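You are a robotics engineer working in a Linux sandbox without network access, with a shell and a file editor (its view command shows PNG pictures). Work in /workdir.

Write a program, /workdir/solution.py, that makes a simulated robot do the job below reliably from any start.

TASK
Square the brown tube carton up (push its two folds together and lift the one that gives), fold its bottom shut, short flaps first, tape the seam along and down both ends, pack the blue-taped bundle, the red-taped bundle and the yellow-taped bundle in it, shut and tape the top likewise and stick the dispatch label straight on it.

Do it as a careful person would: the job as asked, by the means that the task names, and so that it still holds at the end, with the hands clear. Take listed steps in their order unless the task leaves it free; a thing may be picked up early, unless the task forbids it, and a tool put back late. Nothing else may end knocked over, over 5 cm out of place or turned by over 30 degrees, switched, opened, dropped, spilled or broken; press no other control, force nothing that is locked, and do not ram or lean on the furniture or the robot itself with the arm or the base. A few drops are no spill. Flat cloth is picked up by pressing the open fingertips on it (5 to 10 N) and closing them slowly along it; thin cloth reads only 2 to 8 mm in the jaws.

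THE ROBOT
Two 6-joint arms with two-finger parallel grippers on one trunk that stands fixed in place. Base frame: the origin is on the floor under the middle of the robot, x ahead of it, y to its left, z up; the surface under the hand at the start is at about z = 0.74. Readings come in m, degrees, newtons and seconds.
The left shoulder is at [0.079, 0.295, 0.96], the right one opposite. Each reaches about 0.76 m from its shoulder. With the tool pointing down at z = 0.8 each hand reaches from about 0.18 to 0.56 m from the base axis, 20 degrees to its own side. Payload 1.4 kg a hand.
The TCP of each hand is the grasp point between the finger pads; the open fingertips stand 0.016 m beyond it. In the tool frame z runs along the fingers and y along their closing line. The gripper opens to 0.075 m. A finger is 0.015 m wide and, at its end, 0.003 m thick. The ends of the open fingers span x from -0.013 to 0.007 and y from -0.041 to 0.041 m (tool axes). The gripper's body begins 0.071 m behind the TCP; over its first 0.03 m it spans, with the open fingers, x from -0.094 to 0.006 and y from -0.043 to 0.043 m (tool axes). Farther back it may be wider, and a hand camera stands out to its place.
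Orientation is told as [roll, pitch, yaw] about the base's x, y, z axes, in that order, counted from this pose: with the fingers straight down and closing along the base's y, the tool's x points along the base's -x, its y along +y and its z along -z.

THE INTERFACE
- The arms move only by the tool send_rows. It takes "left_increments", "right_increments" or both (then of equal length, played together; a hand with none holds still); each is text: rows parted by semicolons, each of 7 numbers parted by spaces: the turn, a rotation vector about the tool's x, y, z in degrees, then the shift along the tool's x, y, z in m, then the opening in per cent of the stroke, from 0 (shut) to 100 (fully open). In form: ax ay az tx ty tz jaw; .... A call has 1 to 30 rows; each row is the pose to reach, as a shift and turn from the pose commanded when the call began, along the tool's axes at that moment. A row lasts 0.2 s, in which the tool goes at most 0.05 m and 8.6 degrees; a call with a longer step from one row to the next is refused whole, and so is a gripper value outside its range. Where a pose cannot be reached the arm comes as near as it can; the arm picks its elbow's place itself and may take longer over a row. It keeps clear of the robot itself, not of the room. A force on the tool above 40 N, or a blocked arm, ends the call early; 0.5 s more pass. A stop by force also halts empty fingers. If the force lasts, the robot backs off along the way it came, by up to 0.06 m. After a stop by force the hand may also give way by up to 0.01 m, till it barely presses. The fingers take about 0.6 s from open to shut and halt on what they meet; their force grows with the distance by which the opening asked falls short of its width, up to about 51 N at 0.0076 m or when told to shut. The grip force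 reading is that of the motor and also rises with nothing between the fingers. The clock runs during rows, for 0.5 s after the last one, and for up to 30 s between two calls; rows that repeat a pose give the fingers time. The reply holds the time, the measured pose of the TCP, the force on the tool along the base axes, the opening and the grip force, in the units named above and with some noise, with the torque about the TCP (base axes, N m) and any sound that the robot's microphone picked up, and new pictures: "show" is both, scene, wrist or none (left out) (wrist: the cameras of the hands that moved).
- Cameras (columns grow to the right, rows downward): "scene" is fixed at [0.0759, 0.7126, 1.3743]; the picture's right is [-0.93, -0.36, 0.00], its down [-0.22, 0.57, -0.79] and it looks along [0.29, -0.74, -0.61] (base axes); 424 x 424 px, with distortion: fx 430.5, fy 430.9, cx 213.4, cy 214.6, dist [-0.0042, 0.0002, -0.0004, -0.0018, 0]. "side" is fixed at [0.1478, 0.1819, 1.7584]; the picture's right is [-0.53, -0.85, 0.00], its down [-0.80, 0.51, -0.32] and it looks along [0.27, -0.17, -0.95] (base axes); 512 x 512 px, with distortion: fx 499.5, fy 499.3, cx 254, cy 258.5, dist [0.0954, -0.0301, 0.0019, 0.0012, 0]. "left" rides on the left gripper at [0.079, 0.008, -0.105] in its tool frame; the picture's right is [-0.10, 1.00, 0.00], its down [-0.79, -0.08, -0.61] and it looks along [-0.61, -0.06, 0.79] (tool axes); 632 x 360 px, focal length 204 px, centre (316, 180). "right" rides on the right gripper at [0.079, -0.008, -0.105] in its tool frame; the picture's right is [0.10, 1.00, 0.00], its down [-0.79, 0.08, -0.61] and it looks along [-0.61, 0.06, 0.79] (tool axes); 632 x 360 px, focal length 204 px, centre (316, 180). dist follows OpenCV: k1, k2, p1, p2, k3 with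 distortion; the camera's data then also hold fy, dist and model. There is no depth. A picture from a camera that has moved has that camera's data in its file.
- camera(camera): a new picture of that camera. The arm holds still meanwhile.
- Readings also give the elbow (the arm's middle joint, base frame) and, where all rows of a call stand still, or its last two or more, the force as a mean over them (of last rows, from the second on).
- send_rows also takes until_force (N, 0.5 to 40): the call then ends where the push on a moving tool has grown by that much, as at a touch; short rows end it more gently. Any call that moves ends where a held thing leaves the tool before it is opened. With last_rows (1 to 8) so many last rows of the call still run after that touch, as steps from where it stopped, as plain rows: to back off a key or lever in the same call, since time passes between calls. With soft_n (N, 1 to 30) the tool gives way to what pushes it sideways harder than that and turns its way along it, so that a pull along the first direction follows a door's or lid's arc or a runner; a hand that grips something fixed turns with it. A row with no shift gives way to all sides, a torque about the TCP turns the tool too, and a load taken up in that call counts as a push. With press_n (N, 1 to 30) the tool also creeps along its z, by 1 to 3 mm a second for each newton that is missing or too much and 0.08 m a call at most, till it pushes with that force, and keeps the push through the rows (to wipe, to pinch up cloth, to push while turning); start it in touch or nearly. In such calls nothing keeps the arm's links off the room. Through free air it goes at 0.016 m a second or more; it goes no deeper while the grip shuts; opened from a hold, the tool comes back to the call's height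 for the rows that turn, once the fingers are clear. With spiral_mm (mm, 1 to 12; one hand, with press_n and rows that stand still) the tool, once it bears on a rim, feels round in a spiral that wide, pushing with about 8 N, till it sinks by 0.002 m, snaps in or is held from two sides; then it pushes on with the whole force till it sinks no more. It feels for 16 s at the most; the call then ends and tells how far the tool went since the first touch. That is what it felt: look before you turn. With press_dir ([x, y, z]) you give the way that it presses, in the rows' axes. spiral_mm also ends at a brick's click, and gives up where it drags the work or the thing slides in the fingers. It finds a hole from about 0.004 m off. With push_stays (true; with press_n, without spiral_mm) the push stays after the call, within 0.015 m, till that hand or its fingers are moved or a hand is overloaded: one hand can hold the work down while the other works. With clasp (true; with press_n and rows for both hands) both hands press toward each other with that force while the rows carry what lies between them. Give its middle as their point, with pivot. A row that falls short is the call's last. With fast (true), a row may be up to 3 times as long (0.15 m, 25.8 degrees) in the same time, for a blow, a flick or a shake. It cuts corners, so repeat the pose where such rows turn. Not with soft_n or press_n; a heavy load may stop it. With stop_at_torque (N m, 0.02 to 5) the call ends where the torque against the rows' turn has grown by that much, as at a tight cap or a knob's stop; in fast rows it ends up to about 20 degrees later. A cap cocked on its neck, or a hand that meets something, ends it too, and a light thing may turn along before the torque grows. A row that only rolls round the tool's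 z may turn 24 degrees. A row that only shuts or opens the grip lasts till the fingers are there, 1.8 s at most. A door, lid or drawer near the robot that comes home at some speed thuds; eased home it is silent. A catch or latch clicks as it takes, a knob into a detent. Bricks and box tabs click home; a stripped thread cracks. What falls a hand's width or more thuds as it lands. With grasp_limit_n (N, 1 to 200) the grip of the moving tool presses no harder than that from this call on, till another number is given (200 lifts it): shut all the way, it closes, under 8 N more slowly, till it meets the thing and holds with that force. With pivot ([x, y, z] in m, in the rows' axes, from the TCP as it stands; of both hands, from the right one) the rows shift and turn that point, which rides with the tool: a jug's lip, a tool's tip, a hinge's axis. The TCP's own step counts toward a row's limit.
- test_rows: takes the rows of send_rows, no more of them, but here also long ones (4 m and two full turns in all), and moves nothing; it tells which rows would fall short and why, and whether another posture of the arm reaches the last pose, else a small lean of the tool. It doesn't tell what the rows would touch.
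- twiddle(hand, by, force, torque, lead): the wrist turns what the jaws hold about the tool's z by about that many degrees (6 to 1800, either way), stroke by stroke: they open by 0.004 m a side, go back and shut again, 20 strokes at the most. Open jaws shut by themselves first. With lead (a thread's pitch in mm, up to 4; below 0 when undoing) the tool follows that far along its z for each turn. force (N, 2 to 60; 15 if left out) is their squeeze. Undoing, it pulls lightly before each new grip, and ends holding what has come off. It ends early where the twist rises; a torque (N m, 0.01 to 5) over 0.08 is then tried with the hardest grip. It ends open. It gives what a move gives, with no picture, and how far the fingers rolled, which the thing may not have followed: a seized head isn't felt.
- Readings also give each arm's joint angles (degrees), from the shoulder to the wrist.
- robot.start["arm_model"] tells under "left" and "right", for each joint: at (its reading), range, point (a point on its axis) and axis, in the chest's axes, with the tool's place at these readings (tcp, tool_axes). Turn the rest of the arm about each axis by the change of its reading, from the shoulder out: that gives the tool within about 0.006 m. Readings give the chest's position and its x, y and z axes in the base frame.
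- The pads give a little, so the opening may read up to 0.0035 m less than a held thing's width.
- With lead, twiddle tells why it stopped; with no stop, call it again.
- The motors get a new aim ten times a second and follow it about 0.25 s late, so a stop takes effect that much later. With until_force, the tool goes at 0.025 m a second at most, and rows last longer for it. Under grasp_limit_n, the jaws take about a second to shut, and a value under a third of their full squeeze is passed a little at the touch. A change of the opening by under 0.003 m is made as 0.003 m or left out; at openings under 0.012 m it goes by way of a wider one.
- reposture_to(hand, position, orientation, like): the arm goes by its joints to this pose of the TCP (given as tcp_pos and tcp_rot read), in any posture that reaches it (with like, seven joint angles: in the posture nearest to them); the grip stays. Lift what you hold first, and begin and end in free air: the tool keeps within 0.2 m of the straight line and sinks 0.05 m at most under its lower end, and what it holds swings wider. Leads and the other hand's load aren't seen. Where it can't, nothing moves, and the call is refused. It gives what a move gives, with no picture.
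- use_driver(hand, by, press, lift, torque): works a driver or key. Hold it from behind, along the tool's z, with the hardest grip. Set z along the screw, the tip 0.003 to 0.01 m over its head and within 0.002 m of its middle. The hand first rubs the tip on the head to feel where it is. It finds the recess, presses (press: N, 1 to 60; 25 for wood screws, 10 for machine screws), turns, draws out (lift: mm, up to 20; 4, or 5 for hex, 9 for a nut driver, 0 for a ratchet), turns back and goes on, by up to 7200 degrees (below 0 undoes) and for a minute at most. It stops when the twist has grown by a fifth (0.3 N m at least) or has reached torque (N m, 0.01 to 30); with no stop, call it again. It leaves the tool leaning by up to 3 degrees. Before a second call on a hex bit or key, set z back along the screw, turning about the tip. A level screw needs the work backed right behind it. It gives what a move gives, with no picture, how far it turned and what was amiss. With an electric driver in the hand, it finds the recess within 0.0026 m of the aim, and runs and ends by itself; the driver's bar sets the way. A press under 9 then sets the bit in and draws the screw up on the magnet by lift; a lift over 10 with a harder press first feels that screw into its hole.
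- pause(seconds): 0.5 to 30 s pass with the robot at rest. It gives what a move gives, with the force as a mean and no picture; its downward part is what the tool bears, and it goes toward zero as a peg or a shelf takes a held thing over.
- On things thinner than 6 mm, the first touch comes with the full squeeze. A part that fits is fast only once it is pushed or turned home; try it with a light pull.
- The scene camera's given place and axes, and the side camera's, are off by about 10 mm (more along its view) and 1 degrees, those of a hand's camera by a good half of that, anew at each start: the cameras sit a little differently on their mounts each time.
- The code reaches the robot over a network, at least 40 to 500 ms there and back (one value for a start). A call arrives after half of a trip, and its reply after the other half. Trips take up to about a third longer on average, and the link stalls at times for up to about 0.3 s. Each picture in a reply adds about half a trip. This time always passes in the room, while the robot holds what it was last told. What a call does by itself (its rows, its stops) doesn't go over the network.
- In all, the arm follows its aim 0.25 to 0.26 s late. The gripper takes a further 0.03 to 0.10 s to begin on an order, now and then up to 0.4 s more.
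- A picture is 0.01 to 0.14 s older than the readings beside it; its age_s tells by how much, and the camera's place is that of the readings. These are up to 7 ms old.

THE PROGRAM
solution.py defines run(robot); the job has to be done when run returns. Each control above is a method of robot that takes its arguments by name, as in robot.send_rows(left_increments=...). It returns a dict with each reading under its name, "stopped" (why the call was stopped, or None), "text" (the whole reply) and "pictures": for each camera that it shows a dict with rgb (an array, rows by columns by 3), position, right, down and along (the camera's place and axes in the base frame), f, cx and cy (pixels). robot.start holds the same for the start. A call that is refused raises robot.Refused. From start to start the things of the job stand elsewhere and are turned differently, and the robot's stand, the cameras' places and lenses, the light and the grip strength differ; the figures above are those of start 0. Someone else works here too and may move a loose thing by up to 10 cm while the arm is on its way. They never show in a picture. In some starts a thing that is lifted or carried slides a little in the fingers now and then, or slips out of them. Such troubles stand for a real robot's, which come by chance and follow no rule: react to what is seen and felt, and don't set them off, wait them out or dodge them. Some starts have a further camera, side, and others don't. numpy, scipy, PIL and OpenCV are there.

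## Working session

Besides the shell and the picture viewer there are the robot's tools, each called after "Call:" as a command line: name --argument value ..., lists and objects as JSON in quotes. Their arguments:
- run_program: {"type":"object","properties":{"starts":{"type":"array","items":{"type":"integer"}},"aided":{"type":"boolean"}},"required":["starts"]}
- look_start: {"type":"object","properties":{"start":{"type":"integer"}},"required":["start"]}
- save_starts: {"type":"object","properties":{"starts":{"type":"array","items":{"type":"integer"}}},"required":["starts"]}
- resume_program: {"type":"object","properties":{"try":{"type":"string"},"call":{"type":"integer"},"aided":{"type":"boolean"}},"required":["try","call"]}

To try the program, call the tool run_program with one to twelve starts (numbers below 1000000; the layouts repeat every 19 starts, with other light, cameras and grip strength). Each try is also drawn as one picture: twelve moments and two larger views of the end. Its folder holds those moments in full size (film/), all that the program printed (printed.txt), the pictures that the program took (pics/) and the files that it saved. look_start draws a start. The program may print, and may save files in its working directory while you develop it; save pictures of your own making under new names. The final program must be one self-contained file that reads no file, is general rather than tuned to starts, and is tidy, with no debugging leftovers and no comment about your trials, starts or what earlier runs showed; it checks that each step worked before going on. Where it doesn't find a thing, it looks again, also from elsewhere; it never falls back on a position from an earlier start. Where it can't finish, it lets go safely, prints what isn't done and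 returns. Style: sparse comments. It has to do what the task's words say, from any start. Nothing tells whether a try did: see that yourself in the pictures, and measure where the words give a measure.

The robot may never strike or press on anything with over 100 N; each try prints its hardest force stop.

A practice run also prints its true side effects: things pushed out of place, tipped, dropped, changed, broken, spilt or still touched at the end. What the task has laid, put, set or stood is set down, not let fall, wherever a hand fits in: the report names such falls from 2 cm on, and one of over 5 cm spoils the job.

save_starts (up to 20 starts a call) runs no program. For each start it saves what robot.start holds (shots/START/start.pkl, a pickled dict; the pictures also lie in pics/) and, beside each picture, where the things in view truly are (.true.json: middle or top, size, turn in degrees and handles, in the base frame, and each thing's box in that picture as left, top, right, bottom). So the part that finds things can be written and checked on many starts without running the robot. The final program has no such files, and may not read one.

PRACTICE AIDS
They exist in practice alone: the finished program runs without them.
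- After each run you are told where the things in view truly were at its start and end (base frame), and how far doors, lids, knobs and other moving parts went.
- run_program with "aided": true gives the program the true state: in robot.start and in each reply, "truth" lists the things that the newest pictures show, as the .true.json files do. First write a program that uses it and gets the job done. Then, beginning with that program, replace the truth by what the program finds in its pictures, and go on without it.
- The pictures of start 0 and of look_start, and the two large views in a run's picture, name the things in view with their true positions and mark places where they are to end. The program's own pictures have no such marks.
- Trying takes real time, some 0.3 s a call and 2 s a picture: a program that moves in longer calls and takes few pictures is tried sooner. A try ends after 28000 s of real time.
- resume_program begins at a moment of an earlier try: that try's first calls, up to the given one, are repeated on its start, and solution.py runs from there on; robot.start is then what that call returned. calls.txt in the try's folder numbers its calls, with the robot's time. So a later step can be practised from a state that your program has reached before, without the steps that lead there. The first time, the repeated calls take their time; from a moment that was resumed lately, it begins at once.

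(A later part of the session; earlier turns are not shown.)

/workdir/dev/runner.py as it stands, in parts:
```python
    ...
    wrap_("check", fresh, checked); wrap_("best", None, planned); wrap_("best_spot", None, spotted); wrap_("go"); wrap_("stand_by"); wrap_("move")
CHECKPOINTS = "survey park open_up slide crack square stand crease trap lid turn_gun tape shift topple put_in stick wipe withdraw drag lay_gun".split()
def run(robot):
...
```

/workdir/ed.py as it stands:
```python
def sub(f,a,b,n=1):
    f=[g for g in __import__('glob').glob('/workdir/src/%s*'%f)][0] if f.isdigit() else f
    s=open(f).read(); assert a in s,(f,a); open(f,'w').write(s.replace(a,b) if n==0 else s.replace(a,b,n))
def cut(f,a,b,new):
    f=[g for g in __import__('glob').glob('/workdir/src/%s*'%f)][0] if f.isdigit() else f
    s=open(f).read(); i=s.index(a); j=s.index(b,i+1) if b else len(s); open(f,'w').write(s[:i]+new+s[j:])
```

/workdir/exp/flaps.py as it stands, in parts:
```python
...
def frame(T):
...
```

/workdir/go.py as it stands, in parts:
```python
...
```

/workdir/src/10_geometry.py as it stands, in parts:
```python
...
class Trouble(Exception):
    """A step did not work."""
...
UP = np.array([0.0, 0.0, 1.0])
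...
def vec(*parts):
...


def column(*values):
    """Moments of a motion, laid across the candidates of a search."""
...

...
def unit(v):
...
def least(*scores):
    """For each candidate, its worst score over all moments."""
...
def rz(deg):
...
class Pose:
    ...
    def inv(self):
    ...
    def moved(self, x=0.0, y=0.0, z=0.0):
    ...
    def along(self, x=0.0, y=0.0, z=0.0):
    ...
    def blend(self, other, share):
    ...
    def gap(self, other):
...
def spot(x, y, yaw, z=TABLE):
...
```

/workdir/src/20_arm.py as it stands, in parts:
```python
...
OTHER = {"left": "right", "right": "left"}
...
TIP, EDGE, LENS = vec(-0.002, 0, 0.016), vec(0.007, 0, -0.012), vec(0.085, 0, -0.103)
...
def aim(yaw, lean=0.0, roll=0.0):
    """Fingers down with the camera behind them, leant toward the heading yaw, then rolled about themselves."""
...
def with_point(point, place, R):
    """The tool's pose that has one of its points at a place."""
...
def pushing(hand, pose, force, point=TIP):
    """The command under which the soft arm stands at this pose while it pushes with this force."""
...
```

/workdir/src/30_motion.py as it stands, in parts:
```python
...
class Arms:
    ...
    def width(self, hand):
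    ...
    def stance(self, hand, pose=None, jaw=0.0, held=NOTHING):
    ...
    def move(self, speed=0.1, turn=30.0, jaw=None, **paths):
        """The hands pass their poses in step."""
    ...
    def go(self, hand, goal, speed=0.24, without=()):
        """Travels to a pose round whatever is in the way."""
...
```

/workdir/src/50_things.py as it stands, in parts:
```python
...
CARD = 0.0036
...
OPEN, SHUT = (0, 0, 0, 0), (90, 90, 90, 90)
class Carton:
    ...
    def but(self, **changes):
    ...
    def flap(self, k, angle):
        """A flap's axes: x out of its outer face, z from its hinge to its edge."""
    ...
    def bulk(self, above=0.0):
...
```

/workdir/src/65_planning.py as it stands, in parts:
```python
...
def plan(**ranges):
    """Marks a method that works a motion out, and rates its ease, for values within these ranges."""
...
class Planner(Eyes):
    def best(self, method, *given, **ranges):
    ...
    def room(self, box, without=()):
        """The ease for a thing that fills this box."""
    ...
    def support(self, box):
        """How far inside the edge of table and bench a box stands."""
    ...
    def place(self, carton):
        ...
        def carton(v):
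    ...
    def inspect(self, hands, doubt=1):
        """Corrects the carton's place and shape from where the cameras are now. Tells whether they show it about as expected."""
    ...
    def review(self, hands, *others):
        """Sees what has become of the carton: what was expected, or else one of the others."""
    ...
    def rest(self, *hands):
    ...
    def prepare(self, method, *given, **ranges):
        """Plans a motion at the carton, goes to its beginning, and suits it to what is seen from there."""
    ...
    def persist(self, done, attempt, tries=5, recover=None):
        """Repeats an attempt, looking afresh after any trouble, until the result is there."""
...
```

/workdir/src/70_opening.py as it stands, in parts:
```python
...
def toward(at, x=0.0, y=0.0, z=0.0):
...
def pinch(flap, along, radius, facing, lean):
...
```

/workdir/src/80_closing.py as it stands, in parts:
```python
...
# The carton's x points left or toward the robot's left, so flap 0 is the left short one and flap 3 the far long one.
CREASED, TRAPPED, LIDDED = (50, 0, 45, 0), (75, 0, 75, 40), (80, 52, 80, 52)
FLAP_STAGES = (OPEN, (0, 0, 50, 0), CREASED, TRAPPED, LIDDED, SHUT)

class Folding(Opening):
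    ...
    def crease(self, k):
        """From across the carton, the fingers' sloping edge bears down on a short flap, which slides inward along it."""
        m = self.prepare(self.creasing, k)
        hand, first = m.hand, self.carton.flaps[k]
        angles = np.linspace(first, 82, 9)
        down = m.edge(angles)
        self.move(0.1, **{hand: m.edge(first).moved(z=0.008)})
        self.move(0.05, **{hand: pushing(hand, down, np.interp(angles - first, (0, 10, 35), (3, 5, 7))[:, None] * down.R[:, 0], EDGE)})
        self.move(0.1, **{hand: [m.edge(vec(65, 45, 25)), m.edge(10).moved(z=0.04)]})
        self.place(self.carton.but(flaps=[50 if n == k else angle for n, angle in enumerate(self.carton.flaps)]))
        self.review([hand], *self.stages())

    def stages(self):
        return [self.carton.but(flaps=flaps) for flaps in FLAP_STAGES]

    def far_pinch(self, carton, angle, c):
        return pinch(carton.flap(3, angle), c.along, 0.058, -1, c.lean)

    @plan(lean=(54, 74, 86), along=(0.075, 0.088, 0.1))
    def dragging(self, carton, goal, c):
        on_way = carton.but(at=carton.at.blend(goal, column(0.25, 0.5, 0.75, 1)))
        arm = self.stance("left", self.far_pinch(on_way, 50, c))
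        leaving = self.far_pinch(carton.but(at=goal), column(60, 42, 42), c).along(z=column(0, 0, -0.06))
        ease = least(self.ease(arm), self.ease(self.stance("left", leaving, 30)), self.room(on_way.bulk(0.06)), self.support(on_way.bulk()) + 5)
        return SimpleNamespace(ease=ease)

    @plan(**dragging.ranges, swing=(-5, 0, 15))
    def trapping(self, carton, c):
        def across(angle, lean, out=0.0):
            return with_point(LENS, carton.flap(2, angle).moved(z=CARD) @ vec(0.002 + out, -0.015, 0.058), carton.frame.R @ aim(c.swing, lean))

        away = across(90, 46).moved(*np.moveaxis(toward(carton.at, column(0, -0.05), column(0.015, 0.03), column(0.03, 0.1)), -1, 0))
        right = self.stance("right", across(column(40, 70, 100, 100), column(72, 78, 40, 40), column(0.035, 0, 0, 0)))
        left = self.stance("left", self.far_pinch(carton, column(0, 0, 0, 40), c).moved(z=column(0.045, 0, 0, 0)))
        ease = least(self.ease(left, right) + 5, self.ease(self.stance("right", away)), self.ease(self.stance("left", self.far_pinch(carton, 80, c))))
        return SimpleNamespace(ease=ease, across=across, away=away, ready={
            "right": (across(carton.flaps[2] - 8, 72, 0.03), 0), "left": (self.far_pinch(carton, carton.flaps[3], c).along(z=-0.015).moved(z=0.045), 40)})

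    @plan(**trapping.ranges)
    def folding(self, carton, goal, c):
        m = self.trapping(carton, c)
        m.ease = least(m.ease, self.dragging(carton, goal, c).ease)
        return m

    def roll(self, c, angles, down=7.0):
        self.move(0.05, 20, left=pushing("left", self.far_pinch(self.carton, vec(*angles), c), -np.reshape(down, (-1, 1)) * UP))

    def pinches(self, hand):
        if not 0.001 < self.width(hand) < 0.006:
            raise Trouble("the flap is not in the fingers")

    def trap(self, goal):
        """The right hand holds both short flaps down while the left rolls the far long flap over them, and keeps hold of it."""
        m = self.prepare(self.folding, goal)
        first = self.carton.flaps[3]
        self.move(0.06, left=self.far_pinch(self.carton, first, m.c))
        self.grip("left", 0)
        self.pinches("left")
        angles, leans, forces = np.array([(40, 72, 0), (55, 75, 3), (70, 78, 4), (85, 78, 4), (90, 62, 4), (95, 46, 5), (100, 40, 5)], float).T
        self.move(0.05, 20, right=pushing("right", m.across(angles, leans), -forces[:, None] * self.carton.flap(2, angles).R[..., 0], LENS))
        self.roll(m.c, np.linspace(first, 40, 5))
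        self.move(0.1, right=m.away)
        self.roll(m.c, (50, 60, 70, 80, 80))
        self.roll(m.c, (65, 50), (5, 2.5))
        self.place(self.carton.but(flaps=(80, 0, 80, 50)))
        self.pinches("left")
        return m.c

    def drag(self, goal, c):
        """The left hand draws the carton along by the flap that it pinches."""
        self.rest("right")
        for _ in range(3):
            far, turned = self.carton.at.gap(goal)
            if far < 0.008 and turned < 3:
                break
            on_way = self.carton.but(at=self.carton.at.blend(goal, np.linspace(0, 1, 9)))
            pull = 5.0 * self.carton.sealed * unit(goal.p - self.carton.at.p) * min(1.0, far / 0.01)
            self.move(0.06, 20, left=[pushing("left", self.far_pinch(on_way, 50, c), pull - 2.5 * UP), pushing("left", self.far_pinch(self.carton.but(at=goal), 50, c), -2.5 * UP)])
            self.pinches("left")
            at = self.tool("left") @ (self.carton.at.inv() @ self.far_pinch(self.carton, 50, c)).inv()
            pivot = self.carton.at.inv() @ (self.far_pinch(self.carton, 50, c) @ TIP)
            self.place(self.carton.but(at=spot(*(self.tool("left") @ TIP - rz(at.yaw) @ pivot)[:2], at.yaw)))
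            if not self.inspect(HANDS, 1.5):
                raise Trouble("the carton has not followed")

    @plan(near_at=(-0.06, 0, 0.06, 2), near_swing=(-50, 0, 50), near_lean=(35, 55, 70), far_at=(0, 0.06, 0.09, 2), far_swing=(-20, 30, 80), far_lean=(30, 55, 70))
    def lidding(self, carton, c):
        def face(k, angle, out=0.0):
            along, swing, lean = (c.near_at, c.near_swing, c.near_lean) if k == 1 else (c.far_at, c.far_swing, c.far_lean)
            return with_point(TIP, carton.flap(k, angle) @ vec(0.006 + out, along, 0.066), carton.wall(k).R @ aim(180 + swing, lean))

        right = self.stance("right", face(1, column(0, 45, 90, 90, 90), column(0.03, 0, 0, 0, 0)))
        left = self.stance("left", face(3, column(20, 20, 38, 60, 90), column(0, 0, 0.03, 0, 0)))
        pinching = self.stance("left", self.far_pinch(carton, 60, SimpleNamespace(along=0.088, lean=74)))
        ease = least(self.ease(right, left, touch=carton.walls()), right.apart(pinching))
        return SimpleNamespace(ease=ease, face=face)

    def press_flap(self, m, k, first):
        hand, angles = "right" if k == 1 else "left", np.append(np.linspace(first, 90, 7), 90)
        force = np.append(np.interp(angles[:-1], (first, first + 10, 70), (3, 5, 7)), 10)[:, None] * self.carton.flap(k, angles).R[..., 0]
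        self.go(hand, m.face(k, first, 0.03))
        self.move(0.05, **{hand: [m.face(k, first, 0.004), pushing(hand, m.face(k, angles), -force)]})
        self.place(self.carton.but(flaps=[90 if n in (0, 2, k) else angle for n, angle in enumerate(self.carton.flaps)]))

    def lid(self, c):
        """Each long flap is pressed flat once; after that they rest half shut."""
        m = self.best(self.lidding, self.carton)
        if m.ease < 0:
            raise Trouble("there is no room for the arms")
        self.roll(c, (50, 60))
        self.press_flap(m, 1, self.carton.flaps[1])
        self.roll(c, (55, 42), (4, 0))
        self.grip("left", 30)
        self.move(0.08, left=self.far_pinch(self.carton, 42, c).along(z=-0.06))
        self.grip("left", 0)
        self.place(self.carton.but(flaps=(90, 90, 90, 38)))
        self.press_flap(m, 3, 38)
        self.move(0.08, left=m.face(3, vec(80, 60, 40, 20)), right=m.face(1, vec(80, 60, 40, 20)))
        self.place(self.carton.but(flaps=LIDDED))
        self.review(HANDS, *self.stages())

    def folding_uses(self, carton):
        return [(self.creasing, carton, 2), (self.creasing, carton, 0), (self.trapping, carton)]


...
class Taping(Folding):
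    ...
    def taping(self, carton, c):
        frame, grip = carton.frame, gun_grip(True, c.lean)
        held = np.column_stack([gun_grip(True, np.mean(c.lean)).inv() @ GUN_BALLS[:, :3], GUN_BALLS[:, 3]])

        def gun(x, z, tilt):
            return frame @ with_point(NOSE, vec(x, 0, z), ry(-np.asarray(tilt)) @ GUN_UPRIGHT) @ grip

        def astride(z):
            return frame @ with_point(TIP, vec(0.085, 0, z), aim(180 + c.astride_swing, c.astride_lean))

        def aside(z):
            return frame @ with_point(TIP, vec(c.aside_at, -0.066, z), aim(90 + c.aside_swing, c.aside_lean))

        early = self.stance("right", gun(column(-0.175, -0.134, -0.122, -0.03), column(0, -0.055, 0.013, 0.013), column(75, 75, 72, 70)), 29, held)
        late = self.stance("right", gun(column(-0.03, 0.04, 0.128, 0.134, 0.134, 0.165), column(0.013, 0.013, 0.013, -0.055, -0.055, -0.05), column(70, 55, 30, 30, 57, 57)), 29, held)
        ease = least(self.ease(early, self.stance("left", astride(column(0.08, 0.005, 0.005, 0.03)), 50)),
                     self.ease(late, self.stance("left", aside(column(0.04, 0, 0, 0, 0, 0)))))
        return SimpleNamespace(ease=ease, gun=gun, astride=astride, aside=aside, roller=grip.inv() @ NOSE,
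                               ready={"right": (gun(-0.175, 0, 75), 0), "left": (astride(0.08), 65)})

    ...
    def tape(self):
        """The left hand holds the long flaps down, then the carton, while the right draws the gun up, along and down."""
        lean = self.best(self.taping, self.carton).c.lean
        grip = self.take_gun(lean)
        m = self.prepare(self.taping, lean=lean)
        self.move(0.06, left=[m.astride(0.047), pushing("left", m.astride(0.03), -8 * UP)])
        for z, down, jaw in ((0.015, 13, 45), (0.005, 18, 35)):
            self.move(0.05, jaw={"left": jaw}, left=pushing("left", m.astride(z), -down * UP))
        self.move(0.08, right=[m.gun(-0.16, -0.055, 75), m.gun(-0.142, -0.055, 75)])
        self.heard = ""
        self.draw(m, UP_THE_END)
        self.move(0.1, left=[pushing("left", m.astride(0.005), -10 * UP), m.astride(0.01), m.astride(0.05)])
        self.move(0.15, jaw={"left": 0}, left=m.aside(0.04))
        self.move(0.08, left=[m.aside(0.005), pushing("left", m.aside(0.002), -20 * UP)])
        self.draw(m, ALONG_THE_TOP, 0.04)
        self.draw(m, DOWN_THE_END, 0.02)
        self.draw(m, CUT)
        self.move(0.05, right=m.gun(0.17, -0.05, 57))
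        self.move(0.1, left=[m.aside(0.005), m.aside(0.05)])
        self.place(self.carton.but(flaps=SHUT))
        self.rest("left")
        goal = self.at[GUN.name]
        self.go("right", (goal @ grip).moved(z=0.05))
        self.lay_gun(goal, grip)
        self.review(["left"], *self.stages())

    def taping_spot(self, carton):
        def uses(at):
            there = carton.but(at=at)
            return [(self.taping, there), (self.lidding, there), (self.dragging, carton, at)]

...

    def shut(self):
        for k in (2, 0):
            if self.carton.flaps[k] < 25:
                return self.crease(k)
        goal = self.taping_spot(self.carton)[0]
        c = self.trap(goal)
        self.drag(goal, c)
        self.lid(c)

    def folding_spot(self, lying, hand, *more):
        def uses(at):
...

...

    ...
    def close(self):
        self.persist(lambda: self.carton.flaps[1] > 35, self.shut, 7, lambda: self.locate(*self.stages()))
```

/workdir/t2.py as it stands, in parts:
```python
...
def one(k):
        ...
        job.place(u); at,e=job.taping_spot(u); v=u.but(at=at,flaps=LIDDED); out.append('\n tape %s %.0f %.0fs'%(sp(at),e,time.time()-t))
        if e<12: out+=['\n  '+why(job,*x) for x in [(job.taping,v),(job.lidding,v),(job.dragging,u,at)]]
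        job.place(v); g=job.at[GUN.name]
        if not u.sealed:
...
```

```bash
cd /workdir; ./lg
```

```text
 324 == stand_up
 324   spot (0.415 0.001 88.4) 39 11.3s
 324 STAND right (0.415 0.001 88.4)  t=485
 324   plan standing 43 [facing=0.518 lean=37.6 along=-0.0279 bend=15.2 last=84] 1.1s
 326     R[407 -66 1020.8] f[ 0.2  0.3 -0.4] w52.1 b(296 533 758 47) car(486 31 742 -106) bb-1 bt0 fb0 ft0 lb0 lt-0 lw91 rb1 rt-0 lab(685 -300 815 -90) r(363 569 758 46) y(398 655 758 46)
 331   inspect True L(0.494 0.028 -107.4) c91 f[ 2 -1  1 -1] share [0.81] n 437 true(0.486 0.031 0.742 -106.0)
 332     R[398 32 903.2] f[ 1.2  0.6 -0.5] w52.1 
 333     R[400 33 923.6] f[-0.6  0.4 -0.9] w2.6 car(478 37 744 -107) bb-10 ft3
 334     R[449 -29 1021.3] f[-0.7 -0.3  2.1] w2.6 car(304 9 892 -92) bb-1 lw89
 335     R[491 -28 968.7] f[-0.1 -0.1 -0.4] w2.6 car(328 5 871 -92) bb5 lw91
 336     R[491 -28 968.8] f[-0.2 -0.2 -0.2] w37.6 bb1
 337     R[485 -59 1006.1] f[0.1 0.  0.7] w37.6 
 340   inspect True C(0.413 0.004 88.2) c91 f[-1  0  3  1] share [0.87] n 513 true(0.328 0.005 0.871 -92.0)
 340 == close
 340 CREASE 2  t=527
 340   plan creasing 35 [swing=-3.55 lean=72 along=0.00063] 0.2s
 345   inspect True C(0.412 0.002 88.8) c91 f[-1  0  1  3] share [0.82] n 363 true(0.328 0.005 0.871 -92.0)
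 346     L[410 -147 1004.9] f[ 0.1 -1.7 -0.7] w0.0 gun(493 -498 769 5)
   <347 send_rows> the left wrist leant on something, up to 4 N
 347     L[409 -62 911.0] f[-0.5  0.8 -2.9] w0.0 ft1 rb102
   <348 send_rows> the left wrist leant on something, up to 4 N
 348     L[407 -136 1033.8] f[-0.1  0.2 -0.6] w0.0 rb53
 351   inspect True C(0.412 0.002 87.8) c91 f[-1  2 54  1] share [0.85] n 302 true(0.329 0.006 0.871 -92.0)
 351 CREASE 0  t=550
 351   plan creasing 35 [swing=3.4 lean=71.3 along=0.00148] 0.1s
 353     R[273 -401 986.2] f[-0.  -0.3  0. ] w0.0 
 357   inspect True C(0.412 0.003 87.2) c91 f[-1  0 54  1] share [0.68] n 311 true(0.329 0.006 0.871 -92.0)
 358     R[416 156 1003.9] f[ 0.   0.3 -0.5] w0.0 
 359     R[411 65 908.9] f[ 0.   0.4 -4. ] w0.0 lb112 rb49
 360     R[415 141 1032.1] f[-0.2 -0.2 -0.4] w0.0 lb58
 363   inspect True C(0.411 -0.000 87.7) c90 f[50  0 51  1] share [0.85] n 258 true(0.328 0.004 0.871 -92.0)
 363   spot (0.493 -0.061 150.9) 43 10.5s
 363 TRAP (0.493 -0.061 150.9)  t=574
 363   plan folding 27 [lean=78.8 along=0.091 swing=6.19] 0.4s
 365     L[274 401 986.7] f[ 0.   0.1 -0.9] w30.0 
 370   inspect True C(0.413 -0.001 86.2) c91 f[52  1 52  1] share [0.78] n 345 true(0.328 0.004 0.871 -92.0)
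 371     L[500 84 977.8] f[ 0.5 -0.8 -0.1] w30.0 
 372     L[502 84 978.2] f[-0.4 -0.  -0.1] w2.6 
 373     R[389 86 890.8] f[ 0.4  1.7 -6.9] w0.0 lb135 rb95
 374     L[464 87 962.6] f[-0.5  0.3 -6. ] w2.6 bb40
 375     R[354 35 1004.2] f[-0.1 -0.6  1.2] w0.0 car(327 8 871 -93) fb-1 lb86 rb86
 376     L[444 89 926.6] f[ 0.1 -0.7 -5.5] w2.6 bb80 lb89 rb89
 377     L[456 90 956.2] f[-0.2  0.1 -1.7] w2.6 bb50 lb87 rb87
 377 DRAG (0.493 -0.061 150.9) namespace(lean=np.fl  t=616
 379     L[430 16 956.4] f[-0.6  0.3 -2.2] w2.6 car(446 -126 871 -29)
 383   inspect True C(0.488 -0.055 150.5) c92 f[81  0 80 53] share [0.69] n 458 true(0.446 -0.126 0.871 -29.0)
 383 LID namespace(lean=np.fl  t=625
 383   plan lidding 54 [near_at=0.000113 near_swing=0.8 near_lean=55.4 far_at=0.0644 far_swing=27.7 far_lean=55.1] 0.5s
 384     L[422 14 946.9] f[-1.8  1.3 -6.4] w2.6 car(440 -123 873 -30) bb61
 386     R[470 -90 918.1] f[  6.1   8.5 -15.9] w0.0 car(473 -83 871 -21) bb63 bt13 fb2 ft-4 lb89
 387     L[435 59 961.4] f[ 2.4 -6.  -1.2] w2.6 bb45 ft-6 rb85
 388     L[432 44 963.2] f[ 0.9 -2.9 -0.4] w22.8 car(478 -84 871 -19) fb3 ft-0
 389     L[374 50 977.7] f[-2.7  0.8  0.5] w22.8 car(478 -81 871 -17) bb38 rb83
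 390     L[373 51 977.1] f[-1.3  0.4  0.1] w0.0 
 392     L[435 -5 907.9] f[-1.5  2.3 -4.8] w0.0 car(494 -55 871 -16) bb77 bt4 fb-0 lb108 rb88
 393     L[461 35 985.1] f[ 0.2 -0.2  0.3] w0.0 R[460 -114 986.5] f[-1.1 -1.   0.9] w0.0 bb39 bt2 lb89 rb83
 397   inspect False C(0.488 -0.055 150.5) c92 f[80 52 80 52] share [0.14] n 82 true(0.493 -0.056 0.871 -16.0)
 403   locate None C(0.515 0.020 162.5) c93 f[75  4 76 40] share [0.16, 0.22, 0.26, 0.86, 0.86, 0.86, 0.86, 0.73] n 559 true(0.493 -0.056 0.871 -16.0)
 403   spot (0.497 -0.040 153.1) 49 10.6s
 403 TRAP (0.497 -0.040 153.1)  t=666
 403   plan folding -293 [lean=74 along=0.088 swing=-5] 0.4s
 403  TROUBLE in stand_by: there is no room for the arms
 403 WITHDRAW   t=666
 411   locate None C(0.515 0.021 163.2) c92 f[74  2 72 40] share [0.64, 0.64, 0.7, 0.87, 0.7, 0.61] n 413 true(0.493 -0.056 0.871 -16.0)
 411   spot (0.485 -0.109 151.2) 50 9.7s
 411 TRAP (0.485 -0.109 151.2)  t=693
 411   plan folding -296 [lean=74 along=0.088 swing=-5] 0.4s
 411  TROUBLE in stand_by: there is no room for the arms
 411 WITHDRAW   t=693
 419   locate None C(0.515 0.020 162.6) c93 f[75  2 75 39] share [0.66, 0.66, 0.7, 0.86, 0.64, 0.55] n 387 true(0.493 -0.056 0.871 -16.0)
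 419   spot (0.486 -0.050 151.4) 50 10.3s
 419 TRAP (0.486 -0.050 151.4)  t=711
 419   plan folding -295 [lean=74 along=0.088 swing=-5] 0.3s
 419  TROUBLE in stand_by: there is no room for the arms
 419 WITHDRAW   t=711
 427   locate None C(0.515 0.021 162.4) c93 f[75  2 75 39] share [0.62, 0.63, 0.66, 0.83, 0.61, 0.54] n 385 true(0.493 -0.056 0.871 -16.0)
 427   spot (0.485 -0.088 149.2) 49 8.9s
 427 TRAP (0.485 -0.088 149.2)  t=727
 427   plan folding -295 [lean=74 along=0.088 swing=-5] 0.3s
 427  TROUBLE in stand_by: there is no room for the arms
 427 WITHDRAW   t=727
 435   locate None C(0.515 0.020 162.6) c93 f[84  2 74 39] share [0.66, 0.68, 0.74, 0.89, 0.71, 0.57] n 425 true(0.493 -0.056 0.871 -16.0)
 435 END t=746 cpu=82
```

```bash
cd /workdir; cut -c1-170 runs/062_start5/printed.txt | head -30; CHUNK=2 SHOW=scene python3 go.py 'job.lid(SimpleNamespace(lean=78.8,along=0.091))' 099_start5 383
```

```text
   T  ([0.308, 0.03, 0.871], -95.0, 90) [0.389, 0.023, 0.916] kb=79 kt=-0 kw=92 fb=0 ft=1 lb=89 lt=0 lw=88 rb=90 rw=88
   T  ([0.308, 0.029, 0.871], -95.0, 90) [0.39, 0.023, 0.916] kb=52 kt=0 kw=92 fb=0 ft=1 lb=86 lt=0 lw=88 rb=89 rt=0
[yawed] t=250  
   l (0.377 0.041 0.953|74 -35 -96) e[4 5 7] push[-2.4 -0.0 -0.8] w2.6
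   T  ([0.401, -0.112, 0.872], -30.0, 90) [0.442, -0.041, 0.916] kb=81 kt=-1 kw=92 fb=0 ft=1 lb=89 lt=0 lw=88 rb=90 rt=0 rw=88
(0.4448 -0.0429 0.9225 | 180.0 -0.0 -30.0)
[20] t=258  
   l (0.372 0.030 0.926|86 -8 -100) e[6 1 26] push[-1.4 -1.1 -6.5] w2.6
   r (0.407 -0.105 1.006|-2 -58 63) e[-1 -3 8] push[2.2 2.8 -3.3] w0.0
   T  ([0.403, -0.108, 0.872], -29.0, 90) [0.443, -0.036, 0.916] kb=81 kt=0 kw=92 fb=13 ft=-0 lb=89 lt=0 lw=88 rb=90 rw=88
[50] t=261  
   l (0.373 0.030 0.926|86 -8 -100) e[6 2 26] push[-1.5 -1.2 -6.5] w2.6
   r (0.422 -0.079 0.991|-2 -58 63) e[9 6 30] push[2.1 2.6 -6.1] w0.0
   T  ([0.404, -0.107, 0.871], -29.0, 90) [0.443, -0.035, 0.916] kb=81 kt=1 kw=92 fb=37 ft=-1 lb=89 lt=0 lw=88 rb=90 rw=88
[90] t=263  
   l (0.373 0.031 0.925|86 -7 -100) e[6 2 25] push[-1.8 -1.2 -5.8] w2.6
   r (0.440 -0.068 0.956|-4 -58 64) e[35 18 61] push[2.2 3.0 -11.8] w0.0
   T  ([0.413, -0.112, 0.871], -29.0, 90) [0.453, -0.04, 0.916] kb=82 kt=1 kw=89 fb=69 ft=-1 lb=89 lt=0 lw=91 rb=89 rw=91
[90] t=265  
   l (0.373 0.031 0.925|86 -6 -100) e[6 2 25] push[-1.8 -1.2 -5.7] w2.6
   r (0.440 -0.068 0.954|-4 -58 63) e[47 25 75] push[1.7 2.5 -13.8] w0.0
   T  ([0.414, -0.112, 0.871], -29.0, 90) [0.453, -0.04, 0.916] kb=82 kt=1 kw=88 fb=70 ft=-1 lb=90 lt=0 lw=92 rb=89 rw=92
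   T  ([0.408, -0.113, 0.871], -30.0, 90) [0.449, -0.042, 0.916] kb=44 kt=0 kw=88 fb=90 ft=1 lb=90 lw=92 rb=90 rt=0 rw=92
[50] t=279  
   l (0.402 0.032 0.968|-5 -54 -87) e[5 3 4] push[0.0 -2.0 -2.3] w0.0
   r (0.431 -0.071 0.934|-0 -55 60) e[39 22 55] push[-0.7 -0.4 -9.5] w0.0
   T  ([0.408, -0.113, 0.871], -30.0, 90) [0.449, -0.042, 0.916] kb=60 kt=-0 kw=88 fb=90 ft=2 lb=90 lt=0 lw=92 rb=90 rw=92
[90] t=281  
   l (0.404 0.017 0.936|1 -54 -90) e[16 -15 35] push[-0.3 -1.0 -6.9] w0.0
   r (0.431 -0.071 0.934|-0 -55 60) e[39 23 55] push[-0.8 -0.4 -9.4] w0.0
```

Call:
resume_program --try "099_start5" --call 383 --aided true

```text
start 5: the program ran to its end; ended at 714 s after 78 calls; force stops 0; side effects: none; picture: runs/100_start5/film.png
truly, at the start (base frame, m): brown tube carton middle [0.46, -0.09, 0.742], turned -90.0 degrees; blue-taped bundle middle [0.435, 0.068, 0.758], turned 86.0 degrees; brown tube carton inside top [0.415, -0.09, 0.823], turned -90.0 degrees; red-taped bundle middle [0.426, 0.141, 0.758], turned -94.0 degrees; yellow-taped bundle middle [0.574, 0.281, 0.758], turned -51.0 degrees; dispatch label middle [0.685, -0.3, 0.815], turned -90.0 degrees; brown tube carton front bottom flap middle [0.369, -0.09, 0.742], turned to 0.0 degrees (shut 90.0, open 0.0); brown tube carton left bottom flap middle [0.373, -0.05, 0.748], turned to 0.0 degrees (shut 90.0, open 0.0); brown tube carton back bottom flap middle [0.369, -0.25, 0.751], turned to 0.0 degrees (shut 90.0, open 0.0); brown tube carton left wall middle [0.46, -0.05, 0.748], turned to 2.0 degrees (shut 90.0, open 0.0); brown tube carton back wall middle [0.46, -0.25, 0.751], turned to 178.0 degrees (shut 90.0, open 0.0); brown tube carton front top flap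 middle [0.551, -0.09, 0.742], turned to 0.0 degrees (shut 90.0, open 0.0); brown tube carton left top flap middle [0.547, -0.05, 0.748], turned to 0.0 degrees (shut 90.0, open 0.0); brown tube carton back top flap middle [0.551, -0.25, 0.751], turned to 0.0 degrees (shut 90.0, open 0.0); leaflet middle [0.0, 0.799, 0.873], turned 0.0 degrees
truly, at the end (base frame, m): brown tube carton middle [0.487, -0.056, 0.871], turned -16.0 degrees; blue-taped bundle middle [0.296, 0.533, 0.758], turned 47.0 degrees; brown tube carton inside top [0.51, 0.023, 0.916], turned -16.0 degrees; red-taped bundle middle [0.363, 0.569, 0.758], turned 46.0 degrees; yellow-taped bundle middle [0.398, 0.655, 0.758], turned 46.0 degrees; dispatch label middle [0.685, -0.3, 0.815], turned -90.0 degrees; brown tube carton left bottom flap middle [0.429, 0.047, 0.919], turned to 88.5 degrees (shut 90.0, open 0.0); brown tube carton back bottom flap middle [0.519, 0.078, 0.953], turned to 39.8 degrees (shut 90.0, open 0.0); brown tube carton front bottom flap middle [0.487, -0.056, 0.963], turned to -0.2 degrees (shut 90.0, open 0.0); brown tube carton left wall middle [0.389, 0.057, 0.871], turned to 92.2 degrees (shut 90.0, open 0.0); brown tube carton right bottom flap middle [0.584, 0.0, 0.923], turned to 83.5 degrees (shut 90.0, open 0.0); brown tube carton back wall middle [0.526, 0.103, 0.871], turned to 87.8 degrees (shut 90.0, open 0.0); brown tube carton left top flap middle [0.389, 0.057, 0.784], turned to -0.0 degrees (shut 90.0, open 0.0); brown tube carton right wall middle [0.624, -0.01, 0.871], turned to 92.2 degrees (shut 90.0, open 0.0); brown tube carton front top flap middle [0.487, -0.056, 0.78], turned to 0.4 degrees (shut 90.0, open 0.0); brown tube carton back top flap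 middle [0.526, 0.102, 0.78], turned to 2.0 degrees (shut 90.0, open 0.0)
truly, parts that move: brown tube carton front bottom flap turns from 90 (shut) to 0 (open) degrees: 0 at the start, -1.4 to 5.5 on the way, -0.2 at the end; brown tube carton left bottom flap turns from 90 (shut) to 0 (open) degrees: 0 at the start, 0 to 135.1 on the way, 88.5 at the end; brown tube carton back bottom flap turns from 90 (shut) to 0 (open) degrees: 0 at the start, -10.2 to 79.9 on the way, 39.8 at the end; brown tube carton left wall turns from 90 (shut) to 0 (open) degrees: 2 at the start, 2 to 92.3 on the way, 92.2 at the end; brown tube carton back wall turns from 90 (shut) to 0 (open) degrees: 178 at the start, 87.7 to 178 on the way, 87.8 at the end; brown tube carton front top flap turns from 90 (shut) to 0 (open) degrees: 0 at the start, -7.6 to 2.8 on the way, 0.4 at the end; brown tube carton left top flap turns from 90 (shut) to 0 (open) degrees: 0 at the start, 0 to 0 on the way, -0 at the end; brown tube carton back top flap turns from 90 (shut) to 0 (open) degrees: 0 at the start, -0.5 to 13.1 on the way, 2 at the end
```

```bash
cd /workdir; ./lg | head -30; ls runs/100_start5/pics | head -40 | tr '\n' ' '; cat mont.py
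```

```text
 383 == job.lid(SimpleNamespace(lean=78.8,along=0.091))
 383 LID namespace(lean=78.8,  t=627
 383   plan lidding 54 [near_at=0.000113 near_swing=0.8 near_lean=55.4 far_at=0.0644 far_swing=27.7 far_lean=55.1] 0.6s
 384     L[429 17 956.0] f[-1.3  0.6 -3.8] w2.6 b(296 533 758 47) car(444 -125 872 -29) bb51 bt-0 fb-1 ft1 lb87 lt-0 lw90 rb87 rt-0 lab(685 -300 815 -90) r(363 569 758 46) y(398 655 758 46)
 385     L[426 19 955.6] f[-0.2  0.4 -6.2] w2.6 
 386     L[425 18 952.3] f[-1.9  1.3 -6.1] w2.6 car(440 -123 872 -30) bb54
 387     L[422 14 946.7] f[-2.4  1.5 -5.8] w2.6 bb60
 394     R[439 -144 985.4] f[ 0.7  0.5 -0.7] w0.0 
 395     R[446 -133 989.1] f[ 0.9  1.3 -0.7] w0.0 fb2
 396     R[449 -122 987.4] f[1.2 1.8 0.1] w0.0 car(444 -117 873 -28) bt2 fb4
 397     R[455 -113 985.1] f[ 1.6  2.8 -0.5] w0.0 car(449 -112 876 -27) bb62
 398     R[458 -105 967.5] f[ 1.9  3.4 -0.8] w0.0 car(455 -104 879 -25) bb64 fb6
 399     R[459 -102 955.5] f[ 2.7  4.6 -1.9] w0.0 car(458 -101 881 -24) bt4
 400     R[459 -101 937.5] f[ 2.6  5.  -1.7] w0.0 car(460 -97 881 -24) fb3
 401     R[458 -99 923.9] f[ 3.1  5.7 -2.8] w0.0 car(461 -94 873 -24) bt9
 402     R[460 -97 920.7] f[ 5.   7.8 -7. ] w0.0 bt11
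 403     R[465 -93 919.9] f[ 5.6  8.3 -9.8] w0.0 car(467 -87 871 -22) ft-2
 404     R[470 -89 918.7] f[  6.    8.3 -12.3] w0.0 car(472 -83 871 -21) bt13 ft-4
 405     R[470 -89 918.3] f[  5.6   8.  -14.2] w0.0 lb89
 406     R[470 -89 917.8] f[  5.5   7.9 -15.1] w0.0 
 407     L[429 50 946.4] f[-0.4 -5.5 -5.5] w2.6 bb60 bt11 lw92
 408     L[431 53 951.7] f[ 0.  -5.7 -3.8] w2.6 bb56 bt8 ft-7
 409     L[432 56 956.4] f[ 1.9 -6.1 -2.5] w2.6 car(473 -80 871 -21) bb50
 410     L[435 60 961.5] f[ 3.  -6.3 -1.5] w2.6 bb45 rb85
 411     L[431 46 960.1] f[ 1.2 -3.  -0.2] w22.8 car(479 -83 871 -18) ft-0
 412     L[403 42 975.0] f[-1.8 -0.   0.1] w22.8 car(480 -80 871 -15) bb42
 413     L[374 49 976.4] f[-2.3  0.7  0. ] w22.8 bb38 rb84
 414     L[373 51 974.7] f[-1.2  0.3  0.5] w0.0 
 426     L[457 26 983.9] f[ 0.2 -0.  -0. ] w0.0 car(488 -79 871 -14) bt1
 427     L[450 18 980.1] f[ 0.4 -1.2 -1.2] w0.0 
434_side.json 434_side.png 435_scene.json 435_scene.png 436_scene.json 436_scene.png 437_scene.json 437_scene.png 438_scene.json 438_scene.png 445_scene.json 445_scene.png 446_scene.json 446_scene.png 447_scene.json 447_scene.png 448_scene.json 448_scene.png 449_scene.json 449_scene.png 450_scene.json 450_scene.png 451_scene.json 451_scene.png 452_scene.json 452_scene.png 453_scene.json 453_scene.png 454_scene.json 454_scene.png 455_scene.json 455_scene.png 456_scene.json 456_scene.png 457_scene.json 457_scene.png 458_scene.json 458_scene.png 459_scene.json 459_scene.png import sys, cv2, numpy as np
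def mont(files, out, cols=3, scale=1.0, crop=None, label=True):
    ims=[]
    for f in files:
        im=cv2.imread(f) if isinstance(f,str) else f
        if crop: im=im[crop[1]:crop[3],crop[0]:crop[2]]
        im=cv2.resize(im,None,fx=scale,fy=scale,interpolation=cv2.INTER_CUBIC if scale>1 else cv2.INTER_AREA)
        if label and isinstance(f,str):
            t='/'.join(f.split('/')[-3:]).replace('pics/','').replace('.png','')
            cv2.putText(im,t,(3,14),0,0.45,(0,0,0),3);cv2.putText(im,t,(3,14),0,0.45,(0,255,255),1)
        ims.append(im)
    h=max(i.shape[0] for i in ims);w=max(i.shape[1] for i in ims)
    rows=(len(ims)+cols-1)//cols
    o=np.zeros((rows*h,cols*w,3),np.uint8)
    for k,i in enumerate(ims): o[k//cols*h:k//cols*h+i.shape[0],k%cols*w:k%cols*w+i.shape[1]]=i
    cv2.imwrite(out,o)
if __name__=='__main__':
    mont(sys.argv[4:],sys.argv[1],int(sys.argv[2]),float(sys.argv[3]))
```

```bash
cd /workdir; python3 - <<'E'
from ed import *
cut('80','    def far_pinch(self','    def folding_uses(','''    @plan(lean=(54, 74, 86), along=(0.075, 0.088, 0.1))
    def dragging(self, carton, goal, c):
        def far(angle, at=carton.at):
            return pinch(carton.but(at=at).flap(3, angle), c.along, 0.058, -1, c.lean)

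        first, angle = carton.flaps[3], 50 * (carton.flaps[3] > 25)
        on_way = carton.but(at=carton.at.blend(goal, column(0.25, 0.5, 0.75, 1)))
        arms = self.stance("left", far(angle, on_way.at)), self.stance("left", far(0.8 * angle, goal).along(z=column(0, -0.06)), 30)
        ease = least(*map(self.ease, arms), self.room(on_way.bulk(0.06)), self.support(on_way.bulk()) + 5)
        start = far(first).along(z=-0.055) if first > 25 else far(first).along(z=-0.015).moved(z=0.045)
        return SimpleNamespace(ease=least(ease, self.ease(self.stance("left", start, 40))), far=far, ready={"left": (start, 40)})

    @plan(**dragging.ranges, swing=(-5, 0, 15), near_lean=(54, 74, 86), near_along=(0.075, 0.088, 0.1))
    def folding(self, carton, goal, c):
        def across(angle, lean, out=0.0):
            return with_point(LENS, carton.flap(2, angle).moved(z=CARD) @ vec(0.002 + out, -0.015, 0.058), carton.frame.R @ aim(c.swing, lean))

        def near(angle):
            return pinch(carton.flap(1, angle), c.near_along, 0.058, -1, c.near_lean)

        m = self.dragging(carton.but(flaps=TRAPPED), goal, c)
        m.ready, m.across, m.near = self.dragging(carton, goal, c).ready if np.ndim(c.lean) == 0 else {}, across, near
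        if carton.flaps[3] < 25:
            m.away = across(90, 46).moved(*np.moveaxis(toward(carton.at, column(0, -0.05), column(0.015, 0.03), column(0.03, 0.1)), -1, 0))
            right = self.stance("right", across(column(40, 70, 100, 100), column(72, 78, 40, 40), column(0.035, 0, 0, 0)))
            left = self.stance("left", m.far(column(0, 0, 0, 40)).moved(z=column(0.045, 0, 0, 0)))
            m.ease = least(m.ease, self.ease(left, right) + 5, self.ease(self.stance("right", m.away)), self.ease(self.stance("left", m.far(80))))
            m.ready["right"] = (across(carton.flaps[2] - 8, 72, 0.03), 0)
        if carton.flaps[1] < 25:
            right = near(column(0, 0, 40, 80, 42)).along(z=column(-0.015, 0, 0, 0, -0.055)).moved(z=column(0.045, 0, 0, 0, 0))
            m.ease = least(m.ease, self.ease(self.stance("right", right, 20), self.stance("left", m.far(45))))
        return m

    def roll(self, hand, grip, angles, down=7.0):
        self.move(0.05, 20, **{hand: pushing(hand, grip(vec(*angles)), -np.reshape(down, (-1, 1)) * UP)})
        if not 0.001 < self.width(hand) < 0.006:
            raise Trouble("the flap is not in the fingers")

    def nip(self, hand, grip, angle):
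        self.move(0.06, **{hand: grip(angle)})
        self.grip(hand, 0)
        self.roll(hand, grip, [angle], 0)

    def leave(self, hand, pose):
        self.move(0.05, 20, **{hand: pose})
        self.grip(hand, 30)
        self.move(0.08, **{hand: pose.along(z=-0.055)})

    def bend(self, **angles):
        self.place(self.carton.but(flaps=[angles.get(name, angle) for name, angle in zip(("left", "near", "right", "far"), self.carton.flaps)]))

    def trap(self, m):
        """The right hand holds both short flaps down, with its tip and its camera, while the left rolls the far flap over them."""
        angles, leans, forces = np.array([(40, 72, 0), (55, 75, 3), (70, 78, 4), (85, 78, 4), (90, 62, 4), (95, 46, 5), (100, 40, 5)], float).T
        self.move(0.05, 20, right=pushing("right", m.across(angles, leans), -forces[:, None] * self.carton.flap(2, angles).R[..., 0], LENS))
        self.roll("left", m.far, np.linspace(self.carton.flaps[3], 40, 5))
        self.move(0.1, right=m.away)
        self.roll("left", m.far, (50, 60, 70, 80, 80, 65, 48), (7, 7, 7, 7, 8, 5, 2.5))
        self.bend(left=86, right=86, far=48)

    def fold_near(self, m):
        first = self.carton.flaps[1]
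        self.grip("right", 40)
        self.go("right", m.near(first).along(z=-0.015).moved(z=0.045))
        self.nip("right", m.near, first)
        self.roll("right", m.near, (*np.linspace(first, 80, 9), 80, 65, 50), (7,) * 9 + (8, 5, 2))
        self.leave("right", m.near(42))
        self.bend(near=42)

    def drag(self, m, goal):
        """The left hand takes the carton along by the flap that it pinches."""
        self.rest("right")
        angle = 50 * (self.carton.flaps[3] > 25)
        lifted = not angle and not self.carton.sealed
        for _ in range(3):
            at = self.carton.at
            far, turned = at.gap(goal)
            if far < 0.008 and turned < 3:
                break
            pull = 5.0 * self.carton.sealed * unit(goal.p - at.p) * min(1.0, far / 0.01) + (1.0 if lifted else -2.5) * UP
            on_way = m.far(angle, at.blend(goal, np.linspace(0, 1, 9))).moved(z=0.015 * lifted)
            self.move(0.06, 20, left=pushing("left", on_way, pull))
            self.roll("left", lambda angle: m.far(angle, goal), [angle], 0 if lifted else 2.5)
            grip, tool = goal.inv() @ m.far(angle, goal), self.tool("left")
            yaw = (tool @ grip.inv()).yaw
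            self.place(self.carton.but(at=spot(*(tool.p - rz(yaw) @ grip.p)[:2], yaw)))
            if not self.inspect(["left"], 1.5):
                raise Trouble("the carton has not followed")
        self.leave("left", m.far(0.84 * angle, self.carton.at))
        self.bend(far=0.8 * angle)
        self.review(["left"], *self.stages())

    def fold(self, goal):
        """Folds whichever long flaps are still open, and brings the carton to where it can be taped."""
        m = self.prepare(self.folding, goal)
        self.nip("left", m.far, self.carton.flaps[3])
        if self.carton.flaps[3] < 25:
            self.trap(m)
        if self.carton.flaps[1] < 25:
            self.roll("left", m.far, [48], 2.5)
            self.fold_near(m)
        self.drag(m, goal)

''')
sub('80','''CREASED, TRAPPED, LIDDED = (50, 0, 45, 0), (75, 0, 75, 40), (80, 52, 80, 52)
FLAP_STAGES = (OPEN, (0, 0, 50, 0), CREASED, TRAPPED, LIDDED, SHUT)''','''TRAPPED, FOLDED = (85, 0, 85, 40), (85, 42, 85, 42)
FLAP_STAGES = (OPEN, (0, 0, 50, 0), (50, 0, 50, 0), TRAPPED, FOLDED, SHUT)''')
sub('80','(self.trapping, carton)]','(self.folding, carton, carton.at)]')
sub('80','''(self.lidding, there), (self.dragging, carton, at)]''','''(self.dragging, carton.but(flaps=TRAPPED), at)]''')
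cut('80','    def shut(self):','    def folding_spot(','''    def shut(self):
        for k in (2, 0):
            if max(self.carton.flaps[k], self.carton.flaps[3]) < 25:
                return self.crease(k)
        self.fold(self.taping_spot(self.carton)[0])

''')
sub('80','''        self.persist(lambda: self.carton.flaps[1] > 35, self.shut, 7,''','''        self.persist(lambda: min(self.carton.flaps[1::2]) > 25 and self.best(self.taping, self.carton).ease > 3, self.shut, 7,''')
sub('80','''        self.move(0.06, left=[m.astride(0.047), pushing("left", m.astride(0.03), -8 * UP)])
        for z, down, jaw in ((0.015, 13, 45), (0.005, 18, 35)):
            self.move(0.05, jaw={"left": jaw}, left=pushing("left", m.astride(z), -down * UP))
''','''        for z, down, jaw in ((0.062, 0, 100), (0.045, 6, 100), (0.035, 9, 75), (0.025, 11, 58), (0.015, 14, 45), (0.005, 18, 35)):
            self.move(0.05, jaw={"left": jaw}, left=pushing("left", m.astride(z), -down * UP))
''')
sub('80','"left": (astride(0.08), 65)','"left": (astride(0.09), 100)')
sub('80','astride(column(0.08, 0.005','astride(column(0.09, 0.005')
sub('80','''        self.place(self.carton.but(flaps=[50 if n == k else angle for n, angle in enumerate(self.carton.flaps)]))''','''        self.bend(**{OTHER[hand]: 52})''')
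E
sed -i 's/(job.lidding,v),//; s/LIDDED/FOLDED/; s/(job.dragging,u,at)/(job.dragging,u.but(flaps=TRAPPED),at)/' t2.py; sed -i 's/crease trap lid/crease fold fold_near/' dev/runner.py
python3 go.py 'close;tape' 099_start5 363
```

```text
(no output)
```

Call:
resume_program --try "099_start5" --call 363 --aided true

```text
start 5: the program ran to its end; ended at 805 s after 104 calls; force stops 0; side effects: none; picture: runs/101_start5/film.png
truly, at the start (base frame, m): brown tube carton middle [0.46, -0.09, 0.742], turned -90.0 degrees; blue-taped bundle middle [0.435, 0.068, 0.758], turned 86.0 degrees; brown tube carton inside top [0.415, -0.09, 0.823], turned -90.0 degrees; red-taped bundle middle [0.426, 0.141, 0.758], turned -94.0 degrees; yellow-taped bundle middle [0.574, 0.281, 0.758], turned -51.0 degrees; dispatch label middle [0.685, -0.3, 0.815], turned -90.0 degrees; brown tube carton front bottom flap middle [0.369, -0.09, 0.742], turned to 0.0 degrees (shut 90.0, open 0.0); brown tube carton left bottom flap middle [0.373, -0.05, 0.748], turned to 0.0 degrees (shut 90.0, open 0.0); brown tube carton back bottom flap middle [0.369, -0.25, 0.751], turned to 0.0 degrees (shut 90.0, open 0.0); brown tube carton left wall middle [0.46, -0.05, 0.748], turned to 2.0 degrees (shut 90.0, open 0.0); brown tube carton back wall middle [0.46, -0.25, 0.751], turned to 178.0 degrees (shut 90.0, open 0.0); brown tube carton front top flap middle [0.551, -0.09, 0.742], turned to 0.0 degrees (shut 90.0, open 0.0); brown tube carton left top flap middle [0.547, -0.05, 0.748], turned to 0.0 degrees (shut 90.0, open 0.0); brown tube carton back top flap middle [0.551, -0.25, 0.751], turned to 0.0 degrees (shut 90.0, open 0.0); leaflet middle [0.0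, 0.799, 0.873], turned 0.0 degrees
truly, at the end (base frame, m): blue-taped bundle middle [0.296, 0.533, 0.758], turned 47.0 degrees; brown tube carton inside top [0.478, -0.067, 0.916], turned -32.0 degrees; red-taped bundle middle [0.363, 0.569, 0.758], turned 46.0 degrees; yellow-taped bundle middle [0.398, 0.655, 0.758], turned 46.0 degrees; dispatch label middle [0.685, -0.3, 0.815], turned -90.0 degrees; blue tape gun middle [0.438, -0.452, 0.769], turned 57.0 degrees; label feeder middle [0.711, -0.3, 0.777], turned -90.0 degrees; brown tube carton right top flap middle [0.581, -0.132, 0.784], turned to -0.0 degrees (shut 90.0, open 0.0); brown tube carton right wall middle [0.581, -0.132, 0.871], turned to 89.7 degrees (shut 90.0, open 0.0); brown tube carton front bottom flap middle [0.456, -0.101, 0.922], turned to 90.2 degrees (shut 90.0, open 0.0); brown tube carton right bottom flap middle [0.547, -0.11, 0.918], turned to 89.9 degrees (shut 90.0, open 0.0); brown tube carton left wall middle [0.376, -0.001, 0.871], turned to 89.7 degrees (shut 90.0, open 0.0)
truly, parts that move: brown tube carton front bottom flap turns from 90 (shut) to 0 (open) degrees: 0 at the start, 0 to 90.3 on the way, 90.2 at the end; brown tube carton left bottom flap turns from 90 (shut) to 0 (open) degrees: 0 at the start, 0 to 135.1 on the way, 89.9 at the end; brown tube carton back bottom flap turns from 90 (shut) to 0 (open) degrees: 0 at the start, -10.2 to 90.3 on the way, 90.2 at the end; brown tube carton left wall turns from 90 (shut) to 0 (open) degrees: 2 at the start, 2 to 91.1 on the way, 89.7 at the end; brown tube carton back wall turns from 90 (shut) to 0 (open) degrees: 178 at the start, 88.9 to 178 on the way, 90.3 at the end; brown tube carton front top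 flap turns from 90 (shut) to 0 (open) degrees: 0 at the start, -0.4 to 2.8 on the way, 0.1 at the end; brown tube carton left top flap turns from 90 (shut) to 0 (open) degrees: 0 at the start, 0 to 0 on the way, -0 at the end; brown tube carton back top flap turns from 90 (shut) to 0 (open) degrees: 0 at the start, -0.3 to 1.7 on the way, 1.2 at the end
```

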